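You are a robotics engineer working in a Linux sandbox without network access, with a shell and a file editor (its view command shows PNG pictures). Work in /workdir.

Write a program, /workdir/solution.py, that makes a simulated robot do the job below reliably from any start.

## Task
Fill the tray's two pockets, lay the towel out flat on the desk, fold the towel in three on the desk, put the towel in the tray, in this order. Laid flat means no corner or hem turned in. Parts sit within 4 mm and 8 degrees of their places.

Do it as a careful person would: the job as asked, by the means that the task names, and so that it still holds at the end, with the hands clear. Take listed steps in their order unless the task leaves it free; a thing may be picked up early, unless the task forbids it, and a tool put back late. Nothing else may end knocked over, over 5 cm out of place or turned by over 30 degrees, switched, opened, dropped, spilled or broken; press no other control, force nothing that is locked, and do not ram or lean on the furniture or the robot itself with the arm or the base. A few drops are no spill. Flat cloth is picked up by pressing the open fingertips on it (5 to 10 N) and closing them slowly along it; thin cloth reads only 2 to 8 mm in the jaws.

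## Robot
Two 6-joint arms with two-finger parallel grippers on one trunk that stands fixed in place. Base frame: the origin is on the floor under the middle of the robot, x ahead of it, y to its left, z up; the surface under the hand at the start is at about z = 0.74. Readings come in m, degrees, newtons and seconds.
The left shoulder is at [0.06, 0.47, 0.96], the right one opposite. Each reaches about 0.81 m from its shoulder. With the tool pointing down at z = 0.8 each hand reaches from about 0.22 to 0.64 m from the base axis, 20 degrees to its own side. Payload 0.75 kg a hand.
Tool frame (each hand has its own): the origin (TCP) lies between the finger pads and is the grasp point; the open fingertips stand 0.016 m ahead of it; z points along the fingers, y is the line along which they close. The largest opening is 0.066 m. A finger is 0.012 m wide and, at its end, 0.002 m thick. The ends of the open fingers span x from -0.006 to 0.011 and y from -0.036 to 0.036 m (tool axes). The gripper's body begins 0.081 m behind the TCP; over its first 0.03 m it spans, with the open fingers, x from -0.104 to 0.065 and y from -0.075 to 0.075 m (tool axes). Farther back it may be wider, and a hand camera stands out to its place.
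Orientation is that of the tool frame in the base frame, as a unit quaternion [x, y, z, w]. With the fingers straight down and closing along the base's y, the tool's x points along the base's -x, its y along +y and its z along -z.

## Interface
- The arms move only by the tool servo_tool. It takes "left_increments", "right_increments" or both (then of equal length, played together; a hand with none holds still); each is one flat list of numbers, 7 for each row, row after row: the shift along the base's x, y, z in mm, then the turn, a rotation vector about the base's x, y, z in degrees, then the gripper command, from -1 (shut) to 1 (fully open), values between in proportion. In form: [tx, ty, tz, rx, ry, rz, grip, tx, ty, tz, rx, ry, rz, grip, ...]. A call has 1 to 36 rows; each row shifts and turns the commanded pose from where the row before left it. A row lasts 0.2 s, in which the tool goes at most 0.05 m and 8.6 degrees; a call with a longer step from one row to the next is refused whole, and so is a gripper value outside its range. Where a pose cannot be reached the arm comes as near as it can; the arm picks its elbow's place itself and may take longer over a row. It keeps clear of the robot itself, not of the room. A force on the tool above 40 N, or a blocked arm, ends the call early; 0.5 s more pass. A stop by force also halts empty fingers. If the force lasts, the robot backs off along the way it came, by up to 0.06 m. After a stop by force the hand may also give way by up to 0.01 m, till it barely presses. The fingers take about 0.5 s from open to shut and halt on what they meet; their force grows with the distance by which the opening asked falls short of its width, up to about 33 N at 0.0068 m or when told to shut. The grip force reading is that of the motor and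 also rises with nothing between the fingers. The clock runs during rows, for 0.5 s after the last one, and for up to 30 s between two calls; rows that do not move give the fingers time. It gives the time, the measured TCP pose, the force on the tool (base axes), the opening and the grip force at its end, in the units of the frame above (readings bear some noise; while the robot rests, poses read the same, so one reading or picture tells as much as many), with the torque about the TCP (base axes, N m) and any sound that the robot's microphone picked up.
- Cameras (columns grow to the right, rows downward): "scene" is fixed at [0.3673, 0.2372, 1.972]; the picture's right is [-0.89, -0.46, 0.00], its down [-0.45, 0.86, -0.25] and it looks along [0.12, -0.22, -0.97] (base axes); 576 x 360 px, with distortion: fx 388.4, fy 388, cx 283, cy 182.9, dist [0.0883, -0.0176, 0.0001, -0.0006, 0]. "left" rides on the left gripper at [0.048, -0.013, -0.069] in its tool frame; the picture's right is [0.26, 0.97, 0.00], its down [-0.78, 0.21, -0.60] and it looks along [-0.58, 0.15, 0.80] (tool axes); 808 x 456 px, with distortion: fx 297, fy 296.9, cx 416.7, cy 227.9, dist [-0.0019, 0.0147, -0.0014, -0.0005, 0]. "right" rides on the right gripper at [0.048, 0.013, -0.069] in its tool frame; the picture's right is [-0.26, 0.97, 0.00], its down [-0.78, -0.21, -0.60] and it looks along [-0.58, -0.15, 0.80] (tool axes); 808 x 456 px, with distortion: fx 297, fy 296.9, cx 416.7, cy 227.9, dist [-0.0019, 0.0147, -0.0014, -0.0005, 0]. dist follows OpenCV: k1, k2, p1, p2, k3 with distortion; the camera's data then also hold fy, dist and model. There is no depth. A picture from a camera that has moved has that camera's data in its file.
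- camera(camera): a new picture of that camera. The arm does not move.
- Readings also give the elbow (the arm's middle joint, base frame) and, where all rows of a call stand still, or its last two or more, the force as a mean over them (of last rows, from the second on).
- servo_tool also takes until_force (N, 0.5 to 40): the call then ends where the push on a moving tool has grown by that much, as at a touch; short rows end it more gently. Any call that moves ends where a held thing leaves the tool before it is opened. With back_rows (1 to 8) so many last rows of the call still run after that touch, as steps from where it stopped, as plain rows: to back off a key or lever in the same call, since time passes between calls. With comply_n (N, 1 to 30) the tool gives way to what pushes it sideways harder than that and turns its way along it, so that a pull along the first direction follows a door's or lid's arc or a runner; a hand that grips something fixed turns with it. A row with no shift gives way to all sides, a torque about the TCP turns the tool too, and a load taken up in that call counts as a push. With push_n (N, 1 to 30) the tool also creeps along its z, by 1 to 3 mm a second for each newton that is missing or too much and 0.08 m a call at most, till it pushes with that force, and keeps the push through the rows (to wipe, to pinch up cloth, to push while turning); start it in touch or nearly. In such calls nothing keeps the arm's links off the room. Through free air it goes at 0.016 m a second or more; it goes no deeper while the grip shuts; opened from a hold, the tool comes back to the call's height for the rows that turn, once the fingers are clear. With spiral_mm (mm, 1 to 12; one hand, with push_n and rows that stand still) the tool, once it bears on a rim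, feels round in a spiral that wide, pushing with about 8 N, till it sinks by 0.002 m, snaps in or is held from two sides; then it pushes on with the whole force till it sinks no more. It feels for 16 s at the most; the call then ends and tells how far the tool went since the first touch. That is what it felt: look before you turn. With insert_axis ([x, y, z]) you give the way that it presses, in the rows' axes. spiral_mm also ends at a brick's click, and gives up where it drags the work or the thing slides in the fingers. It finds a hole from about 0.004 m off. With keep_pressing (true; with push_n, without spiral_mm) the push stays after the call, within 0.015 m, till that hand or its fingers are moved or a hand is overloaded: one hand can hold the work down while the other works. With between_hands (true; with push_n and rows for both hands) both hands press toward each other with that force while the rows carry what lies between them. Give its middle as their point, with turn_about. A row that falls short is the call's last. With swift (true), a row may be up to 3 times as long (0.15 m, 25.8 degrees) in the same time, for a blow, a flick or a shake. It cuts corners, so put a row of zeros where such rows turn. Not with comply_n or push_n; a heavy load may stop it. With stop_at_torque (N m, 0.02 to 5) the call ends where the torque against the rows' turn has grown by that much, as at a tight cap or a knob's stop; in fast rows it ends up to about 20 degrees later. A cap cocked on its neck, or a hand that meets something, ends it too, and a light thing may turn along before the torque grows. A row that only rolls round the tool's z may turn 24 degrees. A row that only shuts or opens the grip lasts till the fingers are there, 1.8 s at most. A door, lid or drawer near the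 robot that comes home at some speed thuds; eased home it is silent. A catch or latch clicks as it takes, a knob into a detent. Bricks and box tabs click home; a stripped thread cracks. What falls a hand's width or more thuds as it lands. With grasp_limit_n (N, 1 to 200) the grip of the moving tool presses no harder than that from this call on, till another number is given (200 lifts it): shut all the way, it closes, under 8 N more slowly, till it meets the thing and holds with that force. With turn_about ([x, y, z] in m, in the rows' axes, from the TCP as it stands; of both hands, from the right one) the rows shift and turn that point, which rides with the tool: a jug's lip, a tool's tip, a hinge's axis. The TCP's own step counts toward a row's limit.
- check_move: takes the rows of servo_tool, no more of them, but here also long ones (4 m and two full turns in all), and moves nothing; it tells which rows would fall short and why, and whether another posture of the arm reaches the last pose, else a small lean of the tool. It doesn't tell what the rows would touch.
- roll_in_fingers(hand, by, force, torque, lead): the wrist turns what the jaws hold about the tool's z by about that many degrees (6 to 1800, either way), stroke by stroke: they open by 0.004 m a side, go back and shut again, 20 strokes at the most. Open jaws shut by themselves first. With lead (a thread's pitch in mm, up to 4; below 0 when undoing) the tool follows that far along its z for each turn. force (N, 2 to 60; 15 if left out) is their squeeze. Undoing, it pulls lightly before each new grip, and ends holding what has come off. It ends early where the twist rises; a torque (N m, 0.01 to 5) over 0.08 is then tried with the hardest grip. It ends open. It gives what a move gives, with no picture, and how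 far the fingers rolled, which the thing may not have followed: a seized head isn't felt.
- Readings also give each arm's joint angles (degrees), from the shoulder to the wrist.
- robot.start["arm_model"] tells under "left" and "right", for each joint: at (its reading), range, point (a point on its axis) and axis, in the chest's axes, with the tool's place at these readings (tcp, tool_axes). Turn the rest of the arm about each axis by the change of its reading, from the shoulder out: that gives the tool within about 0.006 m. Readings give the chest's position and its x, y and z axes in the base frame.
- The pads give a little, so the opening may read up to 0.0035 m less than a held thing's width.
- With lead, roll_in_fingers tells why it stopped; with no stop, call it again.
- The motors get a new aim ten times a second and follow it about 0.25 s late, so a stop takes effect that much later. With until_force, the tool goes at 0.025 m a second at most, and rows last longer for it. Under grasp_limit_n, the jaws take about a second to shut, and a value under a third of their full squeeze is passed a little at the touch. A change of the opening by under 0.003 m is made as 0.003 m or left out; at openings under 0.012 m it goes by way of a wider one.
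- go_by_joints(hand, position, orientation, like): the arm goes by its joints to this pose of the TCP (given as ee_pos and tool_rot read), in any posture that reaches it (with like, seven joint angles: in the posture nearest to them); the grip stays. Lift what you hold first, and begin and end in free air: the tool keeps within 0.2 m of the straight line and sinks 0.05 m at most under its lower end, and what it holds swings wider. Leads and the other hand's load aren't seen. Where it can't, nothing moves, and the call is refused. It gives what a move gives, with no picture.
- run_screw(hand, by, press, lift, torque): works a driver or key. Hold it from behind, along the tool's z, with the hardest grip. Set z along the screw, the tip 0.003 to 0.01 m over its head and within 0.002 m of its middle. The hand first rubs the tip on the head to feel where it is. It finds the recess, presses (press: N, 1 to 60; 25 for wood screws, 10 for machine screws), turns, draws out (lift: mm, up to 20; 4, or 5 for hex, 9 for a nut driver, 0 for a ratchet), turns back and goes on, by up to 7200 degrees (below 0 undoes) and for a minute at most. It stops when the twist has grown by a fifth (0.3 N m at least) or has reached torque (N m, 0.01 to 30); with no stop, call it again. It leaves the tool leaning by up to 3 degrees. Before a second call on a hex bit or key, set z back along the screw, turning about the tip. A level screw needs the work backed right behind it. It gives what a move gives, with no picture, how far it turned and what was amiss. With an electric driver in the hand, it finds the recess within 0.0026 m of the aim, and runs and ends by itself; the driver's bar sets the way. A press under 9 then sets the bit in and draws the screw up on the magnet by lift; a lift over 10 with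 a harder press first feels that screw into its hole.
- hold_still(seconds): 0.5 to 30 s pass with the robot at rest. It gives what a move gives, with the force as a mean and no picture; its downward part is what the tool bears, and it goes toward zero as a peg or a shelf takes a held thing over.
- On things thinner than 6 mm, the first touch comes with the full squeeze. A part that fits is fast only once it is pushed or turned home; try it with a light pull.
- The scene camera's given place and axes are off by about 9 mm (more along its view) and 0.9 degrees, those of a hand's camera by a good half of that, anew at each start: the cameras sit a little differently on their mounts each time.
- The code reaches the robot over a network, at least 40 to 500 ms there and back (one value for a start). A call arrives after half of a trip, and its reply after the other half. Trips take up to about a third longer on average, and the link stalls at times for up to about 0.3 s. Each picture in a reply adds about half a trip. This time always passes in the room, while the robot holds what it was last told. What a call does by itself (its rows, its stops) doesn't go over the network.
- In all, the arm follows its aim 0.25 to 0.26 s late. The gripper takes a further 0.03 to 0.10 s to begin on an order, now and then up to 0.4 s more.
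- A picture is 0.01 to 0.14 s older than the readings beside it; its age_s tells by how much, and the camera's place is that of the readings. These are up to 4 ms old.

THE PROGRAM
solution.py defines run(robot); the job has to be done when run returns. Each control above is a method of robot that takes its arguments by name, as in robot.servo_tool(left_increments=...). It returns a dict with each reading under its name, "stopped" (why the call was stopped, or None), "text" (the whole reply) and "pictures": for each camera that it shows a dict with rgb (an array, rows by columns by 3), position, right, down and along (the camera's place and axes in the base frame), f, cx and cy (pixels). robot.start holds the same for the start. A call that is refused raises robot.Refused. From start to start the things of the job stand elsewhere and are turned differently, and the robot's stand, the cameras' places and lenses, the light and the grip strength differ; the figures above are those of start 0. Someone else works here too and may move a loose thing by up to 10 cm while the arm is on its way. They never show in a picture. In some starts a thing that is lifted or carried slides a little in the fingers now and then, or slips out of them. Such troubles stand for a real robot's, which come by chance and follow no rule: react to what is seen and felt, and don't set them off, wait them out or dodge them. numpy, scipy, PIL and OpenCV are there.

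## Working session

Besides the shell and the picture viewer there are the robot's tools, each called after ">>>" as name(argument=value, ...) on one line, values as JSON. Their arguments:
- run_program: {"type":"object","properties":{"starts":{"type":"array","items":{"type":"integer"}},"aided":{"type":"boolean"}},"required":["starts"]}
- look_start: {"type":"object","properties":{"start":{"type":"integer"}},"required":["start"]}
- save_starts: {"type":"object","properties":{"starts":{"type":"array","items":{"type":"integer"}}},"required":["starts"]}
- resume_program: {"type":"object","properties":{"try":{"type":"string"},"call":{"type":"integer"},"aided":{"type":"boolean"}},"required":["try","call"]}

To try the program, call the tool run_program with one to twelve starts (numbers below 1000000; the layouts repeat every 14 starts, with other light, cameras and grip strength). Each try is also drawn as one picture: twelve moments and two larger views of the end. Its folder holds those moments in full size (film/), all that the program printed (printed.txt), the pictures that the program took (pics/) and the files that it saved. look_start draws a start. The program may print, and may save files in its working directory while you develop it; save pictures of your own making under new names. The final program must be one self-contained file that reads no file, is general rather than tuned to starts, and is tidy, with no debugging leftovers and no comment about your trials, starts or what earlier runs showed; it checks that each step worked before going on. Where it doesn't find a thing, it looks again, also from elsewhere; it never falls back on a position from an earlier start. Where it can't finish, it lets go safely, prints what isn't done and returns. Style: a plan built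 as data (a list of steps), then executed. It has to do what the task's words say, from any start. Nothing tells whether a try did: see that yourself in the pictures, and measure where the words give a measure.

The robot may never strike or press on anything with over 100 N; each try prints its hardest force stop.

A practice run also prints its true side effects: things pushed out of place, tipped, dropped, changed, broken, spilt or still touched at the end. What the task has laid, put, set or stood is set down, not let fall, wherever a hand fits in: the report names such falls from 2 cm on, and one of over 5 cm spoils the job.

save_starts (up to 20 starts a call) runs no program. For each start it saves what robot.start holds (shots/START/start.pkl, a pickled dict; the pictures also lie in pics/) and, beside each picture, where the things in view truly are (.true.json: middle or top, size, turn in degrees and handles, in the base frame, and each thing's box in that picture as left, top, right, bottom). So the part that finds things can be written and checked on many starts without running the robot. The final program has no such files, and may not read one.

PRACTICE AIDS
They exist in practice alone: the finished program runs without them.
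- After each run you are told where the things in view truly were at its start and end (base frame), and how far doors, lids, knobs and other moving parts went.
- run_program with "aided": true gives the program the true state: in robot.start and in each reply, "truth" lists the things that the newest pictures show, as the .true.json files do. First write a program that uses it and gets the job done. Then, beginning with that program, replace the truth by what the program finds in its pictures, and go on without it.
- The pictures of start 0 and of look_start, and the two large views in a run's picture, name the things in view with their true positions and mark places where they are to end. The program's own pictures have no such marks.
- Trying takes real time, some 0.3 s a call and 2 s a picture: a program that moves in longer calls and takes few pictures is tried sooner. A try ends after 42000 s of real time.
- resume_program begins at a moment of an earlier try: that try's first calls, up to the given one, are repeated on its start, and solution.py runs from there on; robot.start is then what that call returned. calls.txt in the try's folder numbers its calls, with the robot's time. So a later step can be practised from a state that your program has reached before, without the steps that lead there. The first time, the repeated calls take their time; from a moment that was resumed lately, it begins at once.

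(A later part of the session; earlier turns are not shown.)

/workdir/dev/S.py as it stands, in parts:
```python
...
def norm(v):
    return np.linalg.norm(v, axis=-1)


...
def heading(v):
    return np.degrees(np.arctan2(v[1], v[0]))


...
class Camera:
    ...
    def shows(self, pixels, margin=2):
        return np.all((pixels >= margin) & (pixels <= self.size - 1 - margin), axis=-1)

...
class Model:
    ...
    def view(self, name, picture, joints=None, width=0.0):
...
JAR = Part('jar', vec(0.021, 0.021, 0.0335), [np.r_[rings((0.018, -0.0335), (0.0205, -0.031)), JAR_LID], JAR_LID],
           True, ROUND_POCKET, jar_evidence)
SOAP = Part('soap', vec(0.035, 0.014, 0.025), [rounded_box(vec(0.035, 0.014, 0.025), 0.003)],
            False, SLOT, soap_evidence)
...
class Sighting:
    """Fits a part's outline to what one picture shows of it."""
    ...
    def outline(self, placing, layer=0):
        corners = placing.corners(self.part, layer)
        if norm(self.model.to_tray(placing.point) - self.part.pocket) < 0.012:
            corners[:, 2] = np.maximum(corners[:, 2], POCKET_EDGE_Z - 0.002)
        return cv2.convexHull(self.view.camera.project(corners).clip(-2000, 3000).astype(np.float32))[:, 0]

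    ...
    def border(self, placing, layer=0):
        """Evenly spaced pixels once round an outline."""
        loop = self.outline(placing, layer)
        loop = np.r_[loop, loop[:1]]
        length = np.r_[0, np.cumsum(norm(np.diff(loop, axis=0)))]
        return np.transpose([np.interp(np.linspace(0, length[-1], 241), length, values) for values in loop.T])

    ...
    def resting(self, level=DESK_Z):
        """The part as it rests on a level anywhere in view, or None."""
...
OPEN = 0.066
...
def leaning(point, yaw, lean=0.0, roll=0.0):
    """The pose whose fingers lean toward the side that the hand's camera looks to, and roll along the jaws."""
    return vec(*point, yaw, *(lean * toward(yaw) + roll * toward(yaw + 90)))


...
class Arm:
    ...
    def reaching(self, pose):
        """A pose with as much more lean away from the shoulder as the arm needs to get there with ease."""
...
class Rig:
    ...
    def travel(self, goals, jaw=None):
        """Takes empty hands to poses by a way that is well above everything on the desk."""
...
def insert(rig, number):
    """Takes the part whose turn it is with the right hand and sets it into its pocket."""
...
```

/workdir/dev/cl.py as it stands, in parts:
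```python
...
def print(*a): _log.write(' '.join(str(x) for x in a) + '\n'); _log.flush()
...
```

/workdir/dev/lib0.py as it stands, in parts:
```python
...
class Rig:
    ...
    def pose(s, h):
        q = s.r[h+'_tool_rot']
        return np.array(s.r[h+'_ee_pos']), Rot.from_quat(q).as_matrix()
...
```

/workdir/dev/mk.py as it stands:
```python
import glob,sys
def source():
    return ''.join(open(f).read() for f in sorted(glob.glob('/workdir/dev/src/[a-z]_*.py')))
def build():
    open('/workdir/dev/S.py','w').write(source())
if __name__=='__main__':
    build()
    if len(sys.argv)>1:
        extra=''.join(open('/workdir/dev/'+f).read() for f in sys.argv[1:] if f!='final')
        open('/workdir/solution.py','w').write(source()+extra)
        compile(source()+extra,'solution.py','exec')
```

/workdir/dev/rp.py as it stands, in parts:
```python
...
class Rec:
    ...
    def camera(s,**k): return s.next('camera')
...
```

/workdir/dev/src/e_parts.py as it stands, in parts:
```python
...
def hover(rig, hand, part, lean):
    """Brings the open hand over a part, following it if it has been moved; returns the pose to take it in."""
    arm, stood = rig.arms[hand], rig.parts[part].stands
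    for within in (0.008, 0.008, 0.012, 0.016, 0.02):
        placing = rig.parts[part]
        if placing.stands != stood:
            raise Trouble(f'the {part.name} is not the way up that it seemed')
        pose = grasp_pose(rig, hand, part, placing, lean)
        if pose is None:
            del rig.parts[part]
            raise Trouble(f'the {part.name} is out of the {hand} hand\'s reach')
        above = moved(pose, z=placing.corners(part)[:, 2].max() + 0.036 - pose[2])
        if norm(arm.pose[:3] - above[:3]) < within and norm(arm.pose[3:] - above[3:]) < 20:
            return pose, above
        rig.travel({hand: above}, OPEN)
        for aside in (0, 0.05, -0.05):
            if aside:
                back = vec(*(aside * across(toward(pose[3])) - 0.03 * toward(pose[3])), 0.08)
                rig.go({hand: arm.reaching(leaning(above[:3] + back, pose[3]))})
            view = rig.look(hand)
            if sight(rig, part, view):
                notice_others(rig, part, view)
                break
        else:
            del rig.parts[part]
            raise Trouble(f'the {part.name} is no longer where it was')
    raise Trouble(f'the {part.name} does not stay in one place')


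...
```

```bash
cd /workdir; for s in 166 171 185 173 174 176 177 178 179 180 181 182; do echo == $s; grep "SLIP \|Could\|> rake\|Not done\|Trace\|Error\|STOPPED" runs/032_start$s/log.txt | cut -c1-170; done
```

```text
== 166
  59.3 #31    FORCED SLIP left ['bring', 'hand_over', 'set_down'] [0.3   0.034 0.794]
  64.9 #32 Could not bring the first of jar and soap to the right hand: the held thing left the tool (forced).
== 171
  72.8 #43  FORCED SLIP right ['insert'] [ 0.334 -0.221  0.829]
  74.4 #44 Could not fill the first pocket: the held thing left the tool (forced).
 166.1 #101  FORCED SLIP right ['insert'] [ 0.292 -0.295  0.837]
 168.2 #102 Could not fill the second pocket: the held thing left the tool (forced).
 216.4 #119 Could not bring the second of jar and soap to the right hand: the jar does not stay in one place.
== 185
  67.5 #43  FORCED SLIP right ['insert'] [ 0.332 -0.178  0.794]
  70.6 #44 Could not fill the first pocket: the held thing left the tool (forced).
  92.8 #59  STOPPED stopped in row 3 (right hand): the held thing left the tool; the commanded pose is now the measured one
  92.8 #59 Could not fill the first pocket: stopped in row 3 (right hand): the held thing left the tool; the commanded pose is now the measured one.
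 177.7 #113  FORCED SLIP right ['insert'] [ 0.323 -0.18   0.816]
 179.2 #114 Could not fill the second pocket: the held thing left the tool (forced).
== 173
  37.2 #27    FORCED SLIP left ['bring', 'hand_over', 'set_down'] [0.31  0.035 0.803]
  41.0 #28 Could not bring the first of jar and soap to the right hand: the held thing left the tool (forced).
 146.9 #98  FORCED SLIP right ['insert'] [ 0.341 -0.256  0.84 ]
 148.7 #99 Could not fill the second pocket: the held thing left the tool (forced).
 178.9 #119 Could not bring the second of jar and soap to the right hand: the soap is not the way up that it seemed.
 184.0 #123 Could not fill the second pocket: the soap is not the way up that it seemed.
 189.1 #127 Could not bring the second of jar and soap to the right hand: the soap is not the way up that it seemed.
 194.3 #131 Could not fill the second pocket: the soap is not the way up that it seemed.
 199.5 #135 Could not bring the second of jar and soap to the right hand: the soap is not the way up that it seemed.
 204.6 #139 Could not fill the second pocket: the soap is not the way up that it seemed.
 210.0 #143 Could not bring the second of jar and soap to the right hand: the soap is not the way up that it seemed.
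 215.4 #147 Could not fill the second pocket: the soap is not the way up that it seemed.
 220.9 #151 Could not bring the second of jar and soap to the right hand: the soap is not the way up that it seemed.
 226.0 #155 Could not fill the second pocket: the soap is not the way up that it seemed.
 231.3 #159 Could not bring the second of jar and soap to the right hand: the soap is not the way up that it seemed.
 236.6 #163 Could not fill the second pocket: the soap is not the way up that it seemed.
 241.9 #167 Could not bring the second of jar and soap to the right hand: the soap is not the way up that it seemed.
 247.0 #171 Could not fill the second pocket: the soap is not the way up that it seemed.
 250.1 #173 Not done: bring the second of jar and soap to the right hand; fill the second pocket
== 174
  79.9 #48  FORCED SLIP right ['insert'] [ 0.288 -0.278  0.831]
  81.2 #49 Could not fill the first pocket: the held thing left the tool (forced).
  88.0 #55  > rake  jar [1. 0.] -26
 121.0 #76  > rake  jar [1. 0.] -26
== 176
  99.2 #64    FORCED SLIP left ['bring', 'hand_over', 'set_down'] [0.265 0.335 0.794]
 101.8 #65 Could not bring the second of jar and soap to the right hand: the held thing left the tool (forced).
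== 177
  71.7 #40  FORCED SLIP right ['insert'] [ 0.331 -0.179  0.802]
  75.0 #41 Could not fill the first pocket: the held thing left the tool (forced).
== 178
 103.1 #75    FORCED SLIP left ['bring', 'hand_over', 'set_down'] [0.307 0.38  0.794]
 104.5 #76 Could not bring the second of jar and soap to the right hand: the held thing left the tool (forced).
== 179
  72.6 #43  FORCED SLIP right ['insert'] [ 0.333 -0.283  0.841]
  74.9 #44 Could not fill the first pocket: the held thing left the tool (forced).
 163.8 #90  FORCED SLIP right ['insert'] [ 0.284 -0.287  0.825]
 165.2 #91 Could not fill the first pocket: the held thing left the tool (forced).
== 180
  85.3 #45  FORCED SLIP right ['insert'] [ 0.318 -0.061  0.794]
  87.3 #46 Could not fill the first pocket: the held thing left the tool (forced).
== 181
 109.7 #67    FORCED SLIP left ['bring', 'hand_over', 'set_down'] [0.329 0.323 0.794]
 111.7 #68 Could not bring the second of jar and soap to the right hand: the held thing left the tool (forced).
== 182
  62.6 #41  FORCED SLIP right ['insert'] [ 0.335 -0.086  0.803]
  64.7 #42 Could not fill the first pocket: the held thing left the tool (forced).
```

```bash
cd /workdir && sed -n '/#98 /,/#131 /p' runs/032_start173/log.txt | cut -c1-200; cat dev/pc.py | head -20
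```

```text
 146.9 #98  FORCED SLIP right ['insert'] [ 0.341 -0.256  0.84 ]
 148.7 #99 Could not fill the second pocket: the held thing left the tool (forced).
 148.7 #99 > free_hands 
 151.2 #101 > bring  1
 151.2 #101  > find  soap
 155.0 #105   < sight  soap left = P([ 342.5 -173.3  775. ] tilt 90.0 yaw 82.7 sup 0.86) TRUE [ 343. -168.  775.] tilt 90 yaw 170.0 [0.3s]
 155.0 #105  > stand_up  soap
 159.5 #106   > pick  right soap
 161.6 #108    < sight  soap right = P([ 343.3 -169.2  775. ] tilt 90.0 yaw 80.8 sup 0.97) TRUE [ 343. -168.  775.] tilt 90 yaw 170.0 [0.3s]
 165.8 #111    settle 2 [ 0.5  0.4 -0.3] [ 0.2 -0.   0.1]
 168.4 #113   < pick = P([4.  0.  8.6] tilt 89.9 yaw -0.0 sup 0.00)  
 168.4 #113   > set_down  right soap P([4.  0.  8.6] tilt 89.9 yaw -0.0 sup 0.00) [ 0.4  -0.09] -31.820 0
 176.7 #117  > stand_up  soap
 176.7 #117   > pick  right soap 42.000
 178.9 #119    < sight  soap right = P([ 411.1 -101.9  765. ] tilt 0.0 yaw -28.2 sup 0.91) TRUE [399. -88. 775.] tilt 90 yaw 177.0 [0.4s]
 178.9 #119 Could not bring the second of jar and soap to the right hand: the soap is not the way up that it seemed.
 178.9 #119 > free_hands 
 181.8 #121 > bring  1
 181.8 #121 > insert  1
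 181.8 #121  > pick  right soap
 184.0 #123   < sight  soap right = P([398.3 -88.7 775. ] tilt 90.0 yaw -32.3 sup 0.98) TRUE [399. -88. 775.] tilt 90 yaw 177.0 [0.3s]
 184.0 #123 Could not fill the second pocket: the soap is not the way up that it seemed.
 184.0 #123 > free_hands 
 187.0 #125 > bring  1
 187.0 #125  > stand_up  soap
 187.0 #125   > pick  right soap 42.000
 189.1 #127    < sight  soap right = P([ 419.2 -105.6  765. ] tilt 0.0 yaw -26.0 sup 0.90) TRUE [399. -88. 775.] tilt 90 yaw 177.0 [0.5s]
 189.1 #127 Could not bring the second of jar and soap to the right hand: the soap is not the way up that it seemed.
 189.1 #127 > free_hands 
 192.1 #129 > bring  1
 192.1 #129 > insert  1
 192.1 #129  > pick  right soap
 194.3 #131   < sight  soap right = P([397.8 -88.3 775. ] tilt 90.0 yaw 147.0 sup 0.98) TRUE [399. -88. 775.] tilt 90 yaw 177.0 [0.5s]
# pc.py run cols scale calls... : pictures by call number (log.txt numbering); run may change inline as @run
import sys,pickle,glob,os,cv2,numpy as np
args=sys.argv[1:]; run=args[0]; cols=int(args[1]); sc=float(args[2]); ims=[]
def files(run):
    d='/workdir/runs/'+run; L=pickle.load(open(d+'/log.pkl','rb'))
    fs=sorted(glob.glob(d+'/pics/*.png'),key=lambda f:int(os.path.basename(f).split('_')[0]))
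    return dict(zip([k+1 for k,c in enumerate(L['calls']) if c[0]=='camera'],fs[len(fs)-sum(c[0]=='camera' for c in L['calls']):]))
F=files(run)
for a in args[3:]:
    if a[0]=='@': run=a[1:]; F=files(run); continue
    for k in ([int(a)] if '-' not in a else [k for k in F if int(a.split('-')[0])<=k<=int(a.split('-')[1])]):
        im=cv2.resize(cv2.imread(F[k]),(int(808*sc),int(456*sc))); cv2.putText(im,'%s #%d %s'%(run[-7:],k,F[k].split('_')[-1][:-4]),(3,14),0,0.5,(0,255,255),1); ims.append(im)
while len(ims)%cols: ims.append(ims[0]*0)
cv2.imwrite('/workdir/dev/v.png',np.vstack([np.hstack(ims[i:i+cols]) for i in range(0,len(ims),cols)]))
```

```bash
cd /workdir && sed -n '/#101 /,/#135 /p' runs/032_start171/log.txt | cut -c1-200
```

```text
 166.1 #101  < regard_grip  jar P([ 6.   0.1 18.1] tilt 0.9 yaw -117.5 sup 0.00) = (P([ 6.7  0.4 17.4] tilt 0.9 yaw -117.5 sup 0.00), right) room P([ 324.3 -323.   832.2] tilt 1.4 yaw -7.3 sup 0.00) e
 166.1 #101  < refit_tray  right (jar, P([ 324.3 -323.   832.2] tilt 1.4 yaw -7.3 sup 0.00)) = True tray [ 0.437 -0.34  -0.008] desk [[ 0.193 -0.489]
 [ 0.788  0.5  ]] TRUE ([0.445, -0.335, 0.757], -90.0) [0.1s]
 166.1 #101  FORCED SLIP right ['insert'] [ 0.292 -0.295  0.837]
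 168.2 #102 Could not fill the second pocket: the held thing left the tool (forced).
 168.2 #102 > free_hands 
 171.1 #104 > bring  1
 171.1 #104  > find  jar
 175.8 #108   < sight  jar left = None TRUE [ 274. -277.  784.] tilt 57 yaw -129.0 pocket off [-10.  10.] [0.5s]
 175.8 #108   < sight  jar right = P([ 268.1 -282.2  788.5] tilt 73.3 yaw 156.3 sup 0.95) TRUE [ 274. -277.  784.] tilt 57 yaw -129.0 pocket off [-10.  10.] [2.0s]
 175.8 #108  > stand_up  jar
 183.2 #109   > pick  right jar
 190.7 #111    < sight  jar right = P([ 268.2 -282.6  791.8] tilt 51.1 yaw 76.9 sup 0.89) TRUE [ 274. -277.  784.] tilt 57 yaw -129.0 pocket off [-10.  10.] [1.0s]
 196.9 #113    < sight  jar right = P([ 268.5 -283.8  779.2] tilt 61.5 yaw 113.3 sup 0.82) TRUE [ 274. -277.  784.] tilt 57 yaw -129.0 pocket off [-10.  10.] [3.0s]
 204.9 #115    < sight  jar right = P([ 267.6 -283.2  791.1] tilt 50.2 yaw 77.5 sup 0.85) TRUE [ 274. -277.  784.] tilt 57 yaw -129.0 pocket off [-10.  10.] [1.0s]
 210.8 #117    < sight  jar right = P([ 283.2 -282.4  780. ] tilt 48.2 yaw 91.0 sup 0.51) TRUE [ 274. -277.  784.] tilt 57 yaw -129.0 pocket off [-10.  10.] [1.8s]
 216.4 #119    < sight  jar right = P([ 270.3 -281.5  788.3] tilt 49.7 yaw 80.6 sup 0.67) TRUE [ 274. -277.  784.] tilt 57 yaw -129.0 pocket off [-10.  10.] [1.4s]
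 216.4 #119 Could not bring the second of jar and soap to the right hand: the jar does not stay in one place.
 216.4 #119 > free_hands 
 220.6 #121 > bring  1
 220.6 #121  > stand_up  jar
 220.6 #121   > pick  right jar
 222.2 #123    < sight  jar right = P([ 270.1 -281.9  788.8] tilt 49.6 yaw 80.3 sup 0.65) TRUE [ 274. -277.  784.] tilt 57 yaw -129.0 pocket off [-10.  10.] [1.6s]
 226.1 #124    settle 0 [-0.4 -0.8 -0.1] [ 0.4  0.1 -0.2]
 228.9 #126   < pick = P([ 2.9  0.  10.9] tilt 49.4 yaw -148.8 sup 0.00)  
 228.9 #126   > set_down  right jar P([ 2.9  0.  10.9] tilt 49.4 yaw -148.8 sup 0.00) [ 0.4  -0.09] 148.180 0
 238.2 #130  > stand_up  jar
 238.2 #130   > pick  right jar 42.000
 244.8 #132    < sight  jar right = None TRUE [402. -76. 761.] tilt 90 yaw -117.0 [1.4s]
 248.3 #134    < sight  jar right = P([396.1 -83.  761. ] tilt 90.0 yaw -27.7 sup 0.98) TRUE [402. -76. 761.] tilt 90 yaw -117.0 [0.3s]
 251.4 #136    < sight  jar right = P([397.9 -81.4 761. ] tilt 90.0 yaw -28.5 sup 0.91) TRUE [402. -76. 761.] tilt 90 yaw -117.0 [0.5s]
 258.2 #141    settle 4 [0.4 0.7 0.1] [ 0.  -0.   0.5]
 261.4 #143   < pick = P([3.7 0.  0.3] tilt 48.2 yaw -0.5 sup 0.00)  
 264.9 #144   > set_down  right jar P([3.7 0.  0.3] tilt 48.2 yaw -0.5 sup 0.00) [ 0.4  -0.09] -28.492 -48.000
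 270.9 #148 > insert  1
 270.9 #148  > pick  right jar
 275.1 #150   < sight  jar right = P([400.3 -91.8 773.5] tilt 0.0 yaw 0.0 sup 0.98) TRUE [407. -86. 774.] tilt 0 yaw -82.0 [0.3s]
 281.7 #155   settle 4 [-0.3  0.1 -2.2] [ 0.1  0.1 -0. ]
 284.9 #157  < pick = P([ 3.4  0.  15.3] tilt 0.1 yaw -131.9 sup 0.00)  
 287.1 #159  < regard_grip  jar P([ 3.4  0.  15.3] tilt 0.1 yaw -131.9 sup 0.00) = (P([ 2.7  0.  13.7] tilt 0.4 yaw -131.9 sup 0.00), right) room P([ 325.2 -181.2  796.6] tilt 1.0 yaw 6.5 sup 0.00) es
 291.2 #162  < regard_grip  jar P([ 2.7  0.  13.7] tilt 0.4 yaw -131.9 sup 0.00) = (P([ 3.  -0.  13.3] tilt 0.8 yaw -131.9 sup 0.00), right) room P([ 323.2 -322.2  833. ] tilt 0.7 yaw 7.3 sup 0.00) es
 291.2 #162  < refit_tray  right (jar, P([ 323.2 -322.2  833. ] tilt 0.7 yaw 7.3 sup 0.00)) = True tray [ 0.437 -0.34   0.002] desk [[ 0.193 -0.489]
 [ 0.788  0.5  ]] TRUE ([0.445, -0.335, 0.757], -90.0) [0.1s]
 294.4 #165  < regard_grip  jar P([ 3.  -0.  13.3] tilt 0.8 yaw -131.9 sup 0.00) = (P([ 2.3 -0.  14.1] tilt 1.3 yaw -131.9 sup 0.00), right) room P([ 276.7 -291.1  804.6] tilt 0.8 yaw 6.8 sup 0.00) es
 297.0 #167  settle 2 [ 0.1  0.1 -0.6] [ 0.1 -0.2 -0. ]
 303.4 #172  < sight  jar right = P([ 276.  -292.1  778.5] tilt 0.0 yaw 90.0 sup 1.00) TRUE [ 284. -288.  778.] tilt 0 yaw -75.0 pocket off [-0. -1.] [0.6s]
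 307.1 #173 Done.
```

```bash
cd /workdir && cat > dev/t108.py <<'E'
import sys; sys.path.insert(0,'dev')
from t90 import *
ims=[]
for item in sys.argv[1:]:
    run,c,p=item.split(':'); R=Rec(run); m,v=R.view(int(c)); part=JAR if p=='j' else SOAP; s=Sighting(part,v,m); f=s.if_sharp
    im=np.clip(v.rgb[...,::-1],0,255).astype(np.uint8).copy()
    def g(q):
        r=f(q); loop=s.border(q); print('  ',item,q.point,'tilt %.0f yaw %.0f sup %.2f -> %.2f shown %.2f'%(q.tilt,heading(q.axes[:,0] if q.stands else q.axes[:,2]),q.support,r.support,v.camera.shows(loop).mean()))
        if r.support>0.6: cv2.polylines(im,[np.round(s.outline(q)).astype(np.int32)],True,(0,255,0) if q.stands else (0,0,255),1)
        return r
    s.if_sharp=g; s.resting(); ims.append(im)
cv2.imwrite('dev/v.png',np.hstack(ims))
E
python3 dev/t108.py 032_start173:119:s 032_start171:132:j
```

```text
   032_start173:119:s [ 0.411 -0.102  0.765] tilt 0 yaw -28 sup 0.91 -> 0.91 shown 0.49
   032_start173:119:s [ 0.409 -0.099  0.765] tilt 0 yaw 151 sup 0.88 -> 0.88 shown 0.46
   032_start173:119:s [ 0.415 -0.105  0.765] tilt 0 yaw 151 sup 0.89 -> 0.89 shown 0.54
   032_start173:119:s [ 0.419 -0.105  0.775] tilt 90 yaw -29 sup 0.73 -> 0.37 shown 0.67
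   032_start173:119:s [ 0.404 -0.104  0.775] tilt 90 yaw 108 sup 0.67 -> 0.58 shown 0.58
   032_start173:119:s [ 0.397 -0.089  0.775] tilt 90 yaw 147 sup 0.94 -> 0.94 shown 0.43
   032_start173:119:s [ 0.438 -0.123  0.754] tilt 90 yaw -127 sup 0.86 -> 0.62 shown 0.70
   032_start173:119:s [ 0.437 -0.118  0.754] tilt 90 yaw -40 sup 0.60 -> 0.00 shown 0.73
   032_start173:119:s [ 0.438 -0.125  0.754] tilt 90 yaw 51 sup 0.86 -> 0.58 shown 0.71
   032_start171:132:j [ 0.385 -0.064  0.773] tilt 0 yaw 0 sup 0.40 -> 0.00 shown 0.17
   032_start171:132:j [ 0.394 -0.084  0.761] tilt 90 yaw -15 sup 0.37 -> 0.03 shown 0.17
   032_start171:132:j [ 0.414 -0.073  0.761] tilt 90 yaw 72 sup 0.32 -> 0.14 shown 0.22
   032_start171:132:j [ 0.41  -0.073  0.761] tilt 90 yaw 111 sup 0.37 -> 0.06 shown 0.18
   032_start171:132:j [ 0.397 -0.083  0.761] tilt 90 yaw 156 sup 0.38 -> 0.05 shown 0.17
   032_start171:132:j [ 0.416 -0.072  0.761] tilt 90 yaw -95 sup 0.40 -> 0.19 shown 0.22
   032_start171:132:j [ 0.399 -0.079  0.761] tilt 90 yaw -38 sup 0.38 -> 0.08 shown 0.17
   032_start171:132:j [ 0.386 -0.066  0.773] tilt 0 yaw 0 sup 0.12 -> 0.00 shown 0.19
   032_start171:132:j [ 0.394 -0.086  0.761] tilt 90 yaw -9 sup 0.08 -> 0.01 shown 0.17
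   032_start171:132:j [ 0.382 -0.076  0.761] tilt 90 yaw 64 sup 0.00 -> 0.00 shown 0.02
   032_start171:132:j [ 0.4   -0.079  0.761] tilt 90 yaw 140 sup 0.07 -> 0.01 shown 0.17
   032_start171:132:j [ 0.397 -0.084  0.761] tilt 90 yaw 160 sup 0.09 -> 0.01 shown 0.17
   032_start171:132:j [ 0.379 -0.077  0.761] tilt 90 yaw -119 sup 0.00 -> 0.00 shown 0.00
   032_start171:132:j [ 0.392 -0.073  0.761] tilt 90 yaw -46 sup 0.06 -> 0.00 shown 0.12
```

View /workdir/dev/v.png

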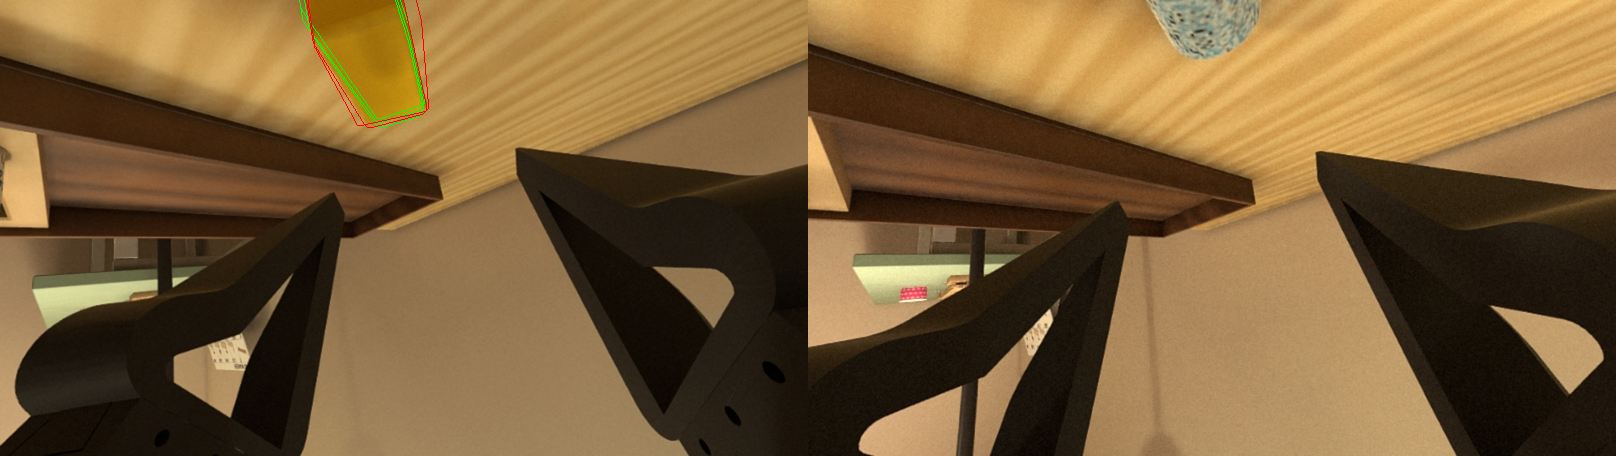

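```bash
cd /workdir && python3 - <<'E'
import sys; sys.path.insert(0,'dev'); from sub import sub
sub('e_parts.py',[('for within in (0.008, 0.008, 0.012, 0.016, 0.02):','for within in (0.0, 0.008, 0.012, 0.016, 0.02):'),
('''        if norm(arm.pose[:3] - above[:3]) < within and norm(arm.pose[3:] - above[3:]) < 20:
            return pose, above
        rig.travel({hand: above}, OPEN)
''','''        watching = above if lean is None else arm.reaching(leaning(above[:3], above[3]))
        if norm(arm.pose[:3] - watching[:3]) < within and norm(arm.pose[3:] - watching[3:]) < 20:
            return pose, above
        rig.travel({hand: watching}, OPEN)
''')])
E
python3 dev/mk.py dbg.py x7.py; sed -n 260,560p dev/src/g_towel.py
```

```text
def fetch(rig, outline):
    """The right hand brings the towel from its own side of the desk to the middle."""
    rig.park(['left'])
    take_body(rig, 'right', outline, outline.centre)
    pose = rig.arms['right'].pose
    draw(rig, {'right': [moved(pose, z=1.2 - pose[2])]})
    rig.hang = TOWEL_WIDTH
    lay_aside(rig, 'right')
    rig.let_go_at = None


def take_corner(rig):
    """The left hand takes the tip that stands out most; only from a true corner does the towel hang at full length.

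    A towel that hangs shorter is trailed, which drags a true corner out for the next try. Now and
    then the hand takes the towel just anywhere, which shakes out folds that keep the corners hidden.
    """
    def pinch_of(corner, deeper=0.0):
        return next(filter(None, (tip_pinch(rig.arms['left'], corner, deeper + more) for more in (0, 0.012, 0.024))), None)

    def choose(outline, deeper):
        corner = outline.corner(norm(outline.rim - origin) - (norm(outline.rim - tip.point) > 0.04))
        return {'left': pinch_of(corner, deeper)}

    def look(rig):
        overview(rig)
        rig.travel({'right': WATCHING['right']}, OPEN)
        return rig.towel

    rig.searches['corner'] += 1
    outline = look(rig)
    is_far = outline.centre[1] < 0 and norm(outline.rim - SHOULDER['left'][:2]).min() > 0.6
    if is_far or rig.model.over_tray(outline.centre, 0.03):
        fetch(rig, outline)
        outline = look(rig)
    origin = outline.centre if rig.let_go_at is None else rig.let_go_at
    tip = next(filter(pinch_of, outline.tips(norm(outline.rim - origin), 0.04)[:3]), None)
    if tip is None or rig.searches['corner'] % 4 == 0:
        take_body(rig, 'left', outline, rig.model.random.choice(outline.rim))
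    else:
        grasp(rig, choose, look, outline)
    hoist(rig, 'left')
    rig.hang = min(SHEET.xs[silhouette(rig, 'left').any(1)].max(initial=TOWEL_WIDTH), FULL_HANG)
    if rig.hang < CORNER_HANG:
        raise Trouble('the towel hangs too short for that')
    rig.searches['corner'] = 0


def peek(hand, point):
    """A way to look at one spot with a free hand while the other holds the towel."""
    def look(rig):
        back = point - 0.06 * toward(bearing_of(hand, point))
        rig.travel({hand: rig.arms[hand].reaching(outward(hand, (*back, 0.98), -8))}, OPEN)
        return Outline(rig.model, [rig.look(hand), rig.look('scene')])
    return look


def take_tail(rig):
    """The right hand takes the corner that trails farthest behind the left one."""
    def choose(outline, deeper):
        return {'right': tip_pinch(rig.arms['right'], outline.corner(outline.rim @ behind), deeper)}

    top, end = trail_line(rig, 'left')
    behind = unit(top - end)
    trail(rig, 'left', TRAIL[:-1])
    grasp(rig, choose, peek('right', top - 0.16 * behind))


def lay_diagonal(rig, span, y, lifts):
    """Lifts the towel by two opposite corners and lays it down about y, so that the other two point at the robot."""
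    def lines(*way):
        return {hand: [holding(rig, hand, (x, y + SIDE[hand] * span / 2, z), FACING[hand]) for x, z in way] for hand in HANDS}

    x = hanging_x(rig) - 0.005
    draw(rig, {hand: [moved(rig.arms[hand].pose, z=lifts[hand]), *line] for hand, line in lines((x, 1.15)).items()}, rest=5)
    draw(rig, lines((x, 1.02), (x + 0.06, 0.96), (x + 0.19, 0.84), (0.565, 0.815)))


def take_neighbour(rig):
    """Lays the towel down folded along its diagonal; one hand then changes to the upper flap, which opens it like a book."""
    def choose(outline, deeper):
        tips = [tip for tip in outline.tips(outline.rim @ toward(165 * SIDE[holder]), 0.02)
                if tip.point[0] < held[0] - 0.08 and tip.inward[0] > 0 and norm(tip.point - held[:2]) < 0.27]
        nearest = min(tips, key=lambda tip: norm(tip.point - held[:2]), default=None)
        return {taker: nearest and tip_pinch(rig.arms[taker], nearest, deeper)}

    span = min(span_of(rig) + 0.04, SLACK_DIAGONAL)
    lay_diagonal(rig, span, DIAGONAL_Y['left'], {'left': 0.15, 'right': 0.27})
    holder = Outline(rig.model, [rig.look('scene')]).upper_flap(DIAGONAL_Y['left'])
    if holder == 'right':
        lay_diagonal(rig, span, DIAGONAL_Y['right'], dict.fromkeys(HANDS, 0.1))
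    taker, held = OTHER[holder], rig.arms[holder].pose
    rig.go({holder: rig.arms[holder].reaching(vec(*held[:4], 0, -25 * SIDE[holder]))})
    drop(rig, [taker])
    grasp(rig, choose, peek(taker, held[:2] - vec(0.2, 0.1 * SIDE[holder])))


def stretch(rig):
    """Draws the hands apart until the hem between them is nearly straight, or until it holds them back."""
    for _ in range(7):
        asked = rig.arms['left'].pose[1] - rig.arms['right'].pose[1]
        if asked > SLACK_WIDTH - 0.002 or asked - span_of(rig) > 0.011:
            break
        more = min(0.014, SLACK_WIDTH - asked) / 2
        rig.go({hand: Leg(moved(arm.pose, y=SIDE[hand] * more), rows=2) for hand, arm in rig.arms.items()}, touching=True)
    return min(asked, span_of(rig))


def lay_away(rig, span, twists=(0.0, 0.0)):
    """Hangs the towel by the held hem and lays it down from near to far, so that its free corners come to lie near."""
    x = hanging_x(rig)
    lines = abreast([(0.38, 1.19, 5), (x, 1.19, 0)], span, twists)
    draw(rig, {hand: [moved(rig.arms[hand].pose, z=0.15), *line] for hand, line in lines.items()}, rest=4)
    way = [(x + 0.02, 1.16, 0), (x + 0.14, 1.1, 5), (x + 0.25, 0.98, 5), (x + 0.35, 0.86, 10), (0.66, 0.79, 10)]
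    draw(rig, abreast(way, stretch(rig), twists))
    drop(rig, HANDS)


def lay_toward(rig, span, x):
    """Hangs the towel by the held hem, lays it down from far to near until the hands are at x, and sweeps the hem out."""
    draw(rig, abreast([(rig.arms['left'].pose[0], 0.95, 0), (0.55, 1.16, 0), (0.697, 1.14, 0)], span), rest=4)
    draw(rig, abreast([(0.645, 1.11, 0), (x + 0.205, 1.0, 0), (x + 0.065, 0.84, -10), (x, HELD_LOW_Z + 0.001, -20)], span))
    release(rig, {hand: vec(-1, 0.25 * SIDE[hand]) for hand in HANDS})


def spread(rig):
    """Lays the towel out by two neighbouring tips, twisted half ahead, so that its sides curl neither under nor over."""
    lay_away(rig, min(span_of(rig), SLACK_WIDTH), [45 * SIDE[hand] - rig.skews[hand] for hand in HANDS])


def lies_ready(rig, outline):
    """Whether the towel lies flat on the desk, square before the robot and within reach."""
    left, right = (corner.point for corner in outline.box()[NEAR].values())
    x, y = (left + right) / 2
    return (outline.is_flat and too_near(outline) < 0.016 and np.all(rig.model.on_desk([left, right], -0.006))
            and x < 0.35 and abs(y) < 0.04 and abs(left[0] - right[0]) < 0.03)


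def flatten(rig):
    """Takes the near corners and lays the towel down afresh, end for end unless they are clean, until it lies ready."""
    for number in range(9):
        outline = overview(rig)
        if lies_ready(rig, outline):
            return
        if outline.area < 0.5 * TOWEL_LENGTH * TOWEL_WIDTH or number == 8:
            break
        grasp(rig, end_pinches(rig, NEAR), overview, outline)
        left, right = rig.towel.box()[NEAR].values()
        lengths, widths, _ = rig.towel.measures()
        if left.is_clean and right.is_clean and widths[1] > TOWEL_WIDTH - 0.016 and max(lengths) > 0.315 and number % 4 != 3:
            lay_toward(rig, span_of(rig) - 0.002, max(rig.model.desk[0, 0] + 0.07, 0.325) + too_near(rig.towel))
        else:
            lay_away(rig, span_of(rig) - 0.002)
    raise Trouble('the towel does not lie flat')


# ---------------------------------------------------------------- folding the towel

HALF_FOLDED = 0.292
FOLDED = HALF_FOLDED / 2 + 0.004
STACK_Z = DESK_Z + 2 * CLOTH
FOLD_TILT = -10


def fold_over(rig, landings, direction, depth, reach, layers, angles):
    """Swings a hem that is held at a given depth along an arc of a given reach, and lays its corners on their landings."""
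    lines = {}
    for hand, landing in landings.items():
        end = landing - depth * direction + HEM_MARGIN * unit(landings[OTHER[hand]] - landing)
        lines[hand] = [facing(hand, (*(end - reach * (1 + toward(angle)[0]) * direction),
                                     HELD_LOW_Z + layers * CLOTH * angle / 180 + 0.8 * reach * toward(angle)[1]),
                              FOLD_TILT * direction) for angle in angles]
    draw(rig, lines, step=0.03)
    release(rig, dict.fromkeys(HANDS, direction))


def fold_near_third(rig):
    """Lifts the near end, pulls the far end within reach, and lays the near third over the middle."""
    grasp(rig, end_pinches(rig, NEAR), overview, rig.towel)
    span, aim = span_of(rig) - 0.002, max(rig.model.desk[0, 0] + HALF_FOLDED + 0.025, 0.555)
    draw(rig, abreast([(0.29, 0.85, 0), (aim - 0.31, 0.93, 0)], span), step=0.03, rest=2)
    pulled = Outline(rig.model, [rig.look('scene')])
    far = pulled.rim[(pulled.rim[:, 0] > 0.45) & (np.abs(pulled.rim[:, 1]) < 0.1)]
    far_x = np.median(far[:, 0]) if len(far) else 0.0
    if abs(far_x - aim) > 0.04:
        far_x = aim
    flap, depth = TOWEL_LENGTH - HALF_FOLDED, HEM_DEPTH + too_near(rig.towel)
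    landings = {hand: vec(far_x - HALF_FOLDED + flap, SIDE[hand] * (span / 2 + HEM_MARGIN)) for hand in HANDS}
    fold_over(rig, landings, vec(1, 0), depth, flap - depth + 0.005, 1, (80, 110, 140, 165, 180))
    if not overview(rig).is_oblong(HALF_FOLDED + vec(-0.018, 0.022), TOWEL_WIDTH + vec(-0.015, 0.02), 0.016):
        raise Trouble('the first fold is askew')


def fold_far_third(rig):
    """Lays the far third over the other two."""
    grasp(rig, end_pinches(rig, FAR), overview, rig.towel)
    box = rig.towel.box()
    length = np.mean([box[NEAR][hand].point - box[FAR][hand].point for hand in HANDS], 0)
    direction = unit(length)
    landings = {hand: box[FAR][hand].point + ((box[NEAR][hand].point - box[FAR][hand].point) @ direction - 0.006) * direction
                for hand in HANDS}
    fold_over(rig, landings, direction, HEM_DEPTH, norm(length) / 2 - HEM_DEPTH - 0.003, 2, (35, 60, 90, 120, 150, 180))


def is_folded(outline, slack=0.0):
    sizes = (FOLDED + vec(-0.027, 0.022 + slack), TOWEL_WIDTH + vec(-0.018 - slack, 0.025 + slack))
    return outline.found and any(outline.is_oblong(*order, 0.02 + slack) for order in (sizes, sizes[::-1]))


def view_of_stack(rig):
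    """Looks down on the folded towel; in the tray, whose walls hide it from the sides, only from right above."""
    if not (rig.towel.found and rig.model.over_tray(rig.towel.centre)):
        overview(rig, STACK_Z)
    if rig.model.over_tray(rig.towel.centre):
        look_into_tray(rig)
    return rig.towel


def check_folds(rig):
    if not is_folded(view_of_stack(rig)):
        raise Trouble('the folds are askew')


# ---------------------------------------------------------------- stowing the towel

END_DEPTH = 0.047
SHOWING = leaning((0.33, -0.15, 1.09), 0)
# The hand's way into the tray: x in the tray's frame, z, the fingers' tilt, and how much of the towel still hangs.
STOWING_WAY = ((-0.102, 1.09, 0, 1.0), (-0.102, 1.02, 0, 1.0), (-0.052, 0.985, 0, 0.85), (0.033, 0.89, 0, 0.45),
               (0.08, 0.815, 10, 0.1), (0.106, 0.784, 12, 0.0))


def view_of_tray(rig, place=(0.0, 0.0), lean=-10):
    """Looks down into the tray, having found it anew if it is not where it was."""
    for _ in range(2):
        above = leaning((*rig.model.from_tray(place), 1.05), rig.model.tray[2] - 90, lean)
        rig.travel({'right': rig.arms['right'].reaching(above)}, OPEN)
        view = rig.look('right')
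        if refit_tray(rig, view):
            return view
        survey(rig)
    raise Trouble('the tray is not to be seen')


def look_into_tray(rig):
    rig.towel = Outline(rig.model, [view_of_tray(rig), view_of_tray(rig, (0.09, 0.04), -20)], TRAY_FLOOR_Z + 3 * CLOTH)


def hanging_offsets(rig):
    """How far along x the middle of the hanging towel's upper and lower end lie from the right hand."""
    rig.travel({'left': WATCHING['left']}, OPEN)
    towel = silhouette(rig, 'right')
    rows = np.flatnonzero(towel.sum(1) * SHEET.cell > 0.55 * FOLDED)[:-8]
    if not 0.1 < len(rows) * SHEET.cell < TOWEL_WIDTH + 0.02:
        raise Trouble('the towel does not hang folded from the hand')
    middles = towel[rows] @ SHEET.ys / towel[rows].sum(1)
    return np.polyval(np.polyfit(SHEET.xs[rows], middles, 1), (0.0, TOWEL_WIDTH - 0.03))


def stow(rig):
    """Takes the folded towel by one end and lays it into the tray from near to far."""
    def choose(outline, _deeper):
        end, inward = outline.short_end()
        return {'right': pinch_at(rig.arms['right'], end + END_DEPTH * inward, heading(inward) - 90, 0, DESK_Z + 0.009,
                                  slide=0.024 * inward, roll=6)}

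    model = rig.model
    rig.travel({'left': WATCHING['left']}, OPEN)
    view_of_tray(rig)
    pinch = grasp(rig, choose, view_of_stack, rig.towel)['right']
    start, inward, rig.hang = rig.arms['right'].pose, unit(pinch.slide), TOWEL_WIDTH
    draw(rig, {'right': [moved(start, *(0.06 * inward), 0.12), moved(start, *(0.08 * inward), 0.29), SHOWING]})
    upper, lower = hanging_offsets(rig)
    yaw = model.tray[2]
    line = [vec(*model.from_tray((x, -upper - hanging * (lower - upper))), z, yaw + 90, *(tilt * toward(yaw)))
            for x, z, tilt, hanging in STOWING_WAY]
    draw(rig, {'right': line[:1]}, step=0.02, rest=6)
    draw(rig, {'right': line[1:]}, step=0.025)
    release(rig, {'right': 0.7 * toward(yaw)})
    if not lies_in_tray(rig):
        raise Trouble('the towel does not lie neatly within the tray')


def lies_in_tray(rig):
    look_into_tray(rig)
    rim = rig.model.to_tray(rig.towel.rim)
    return is_folded(rig.towel, 0.01) and rim[:, 0].min() > BLOCK_END - 0.012 and np.all(np.abs(rim) < TRAY_HALF + 0.002)
```

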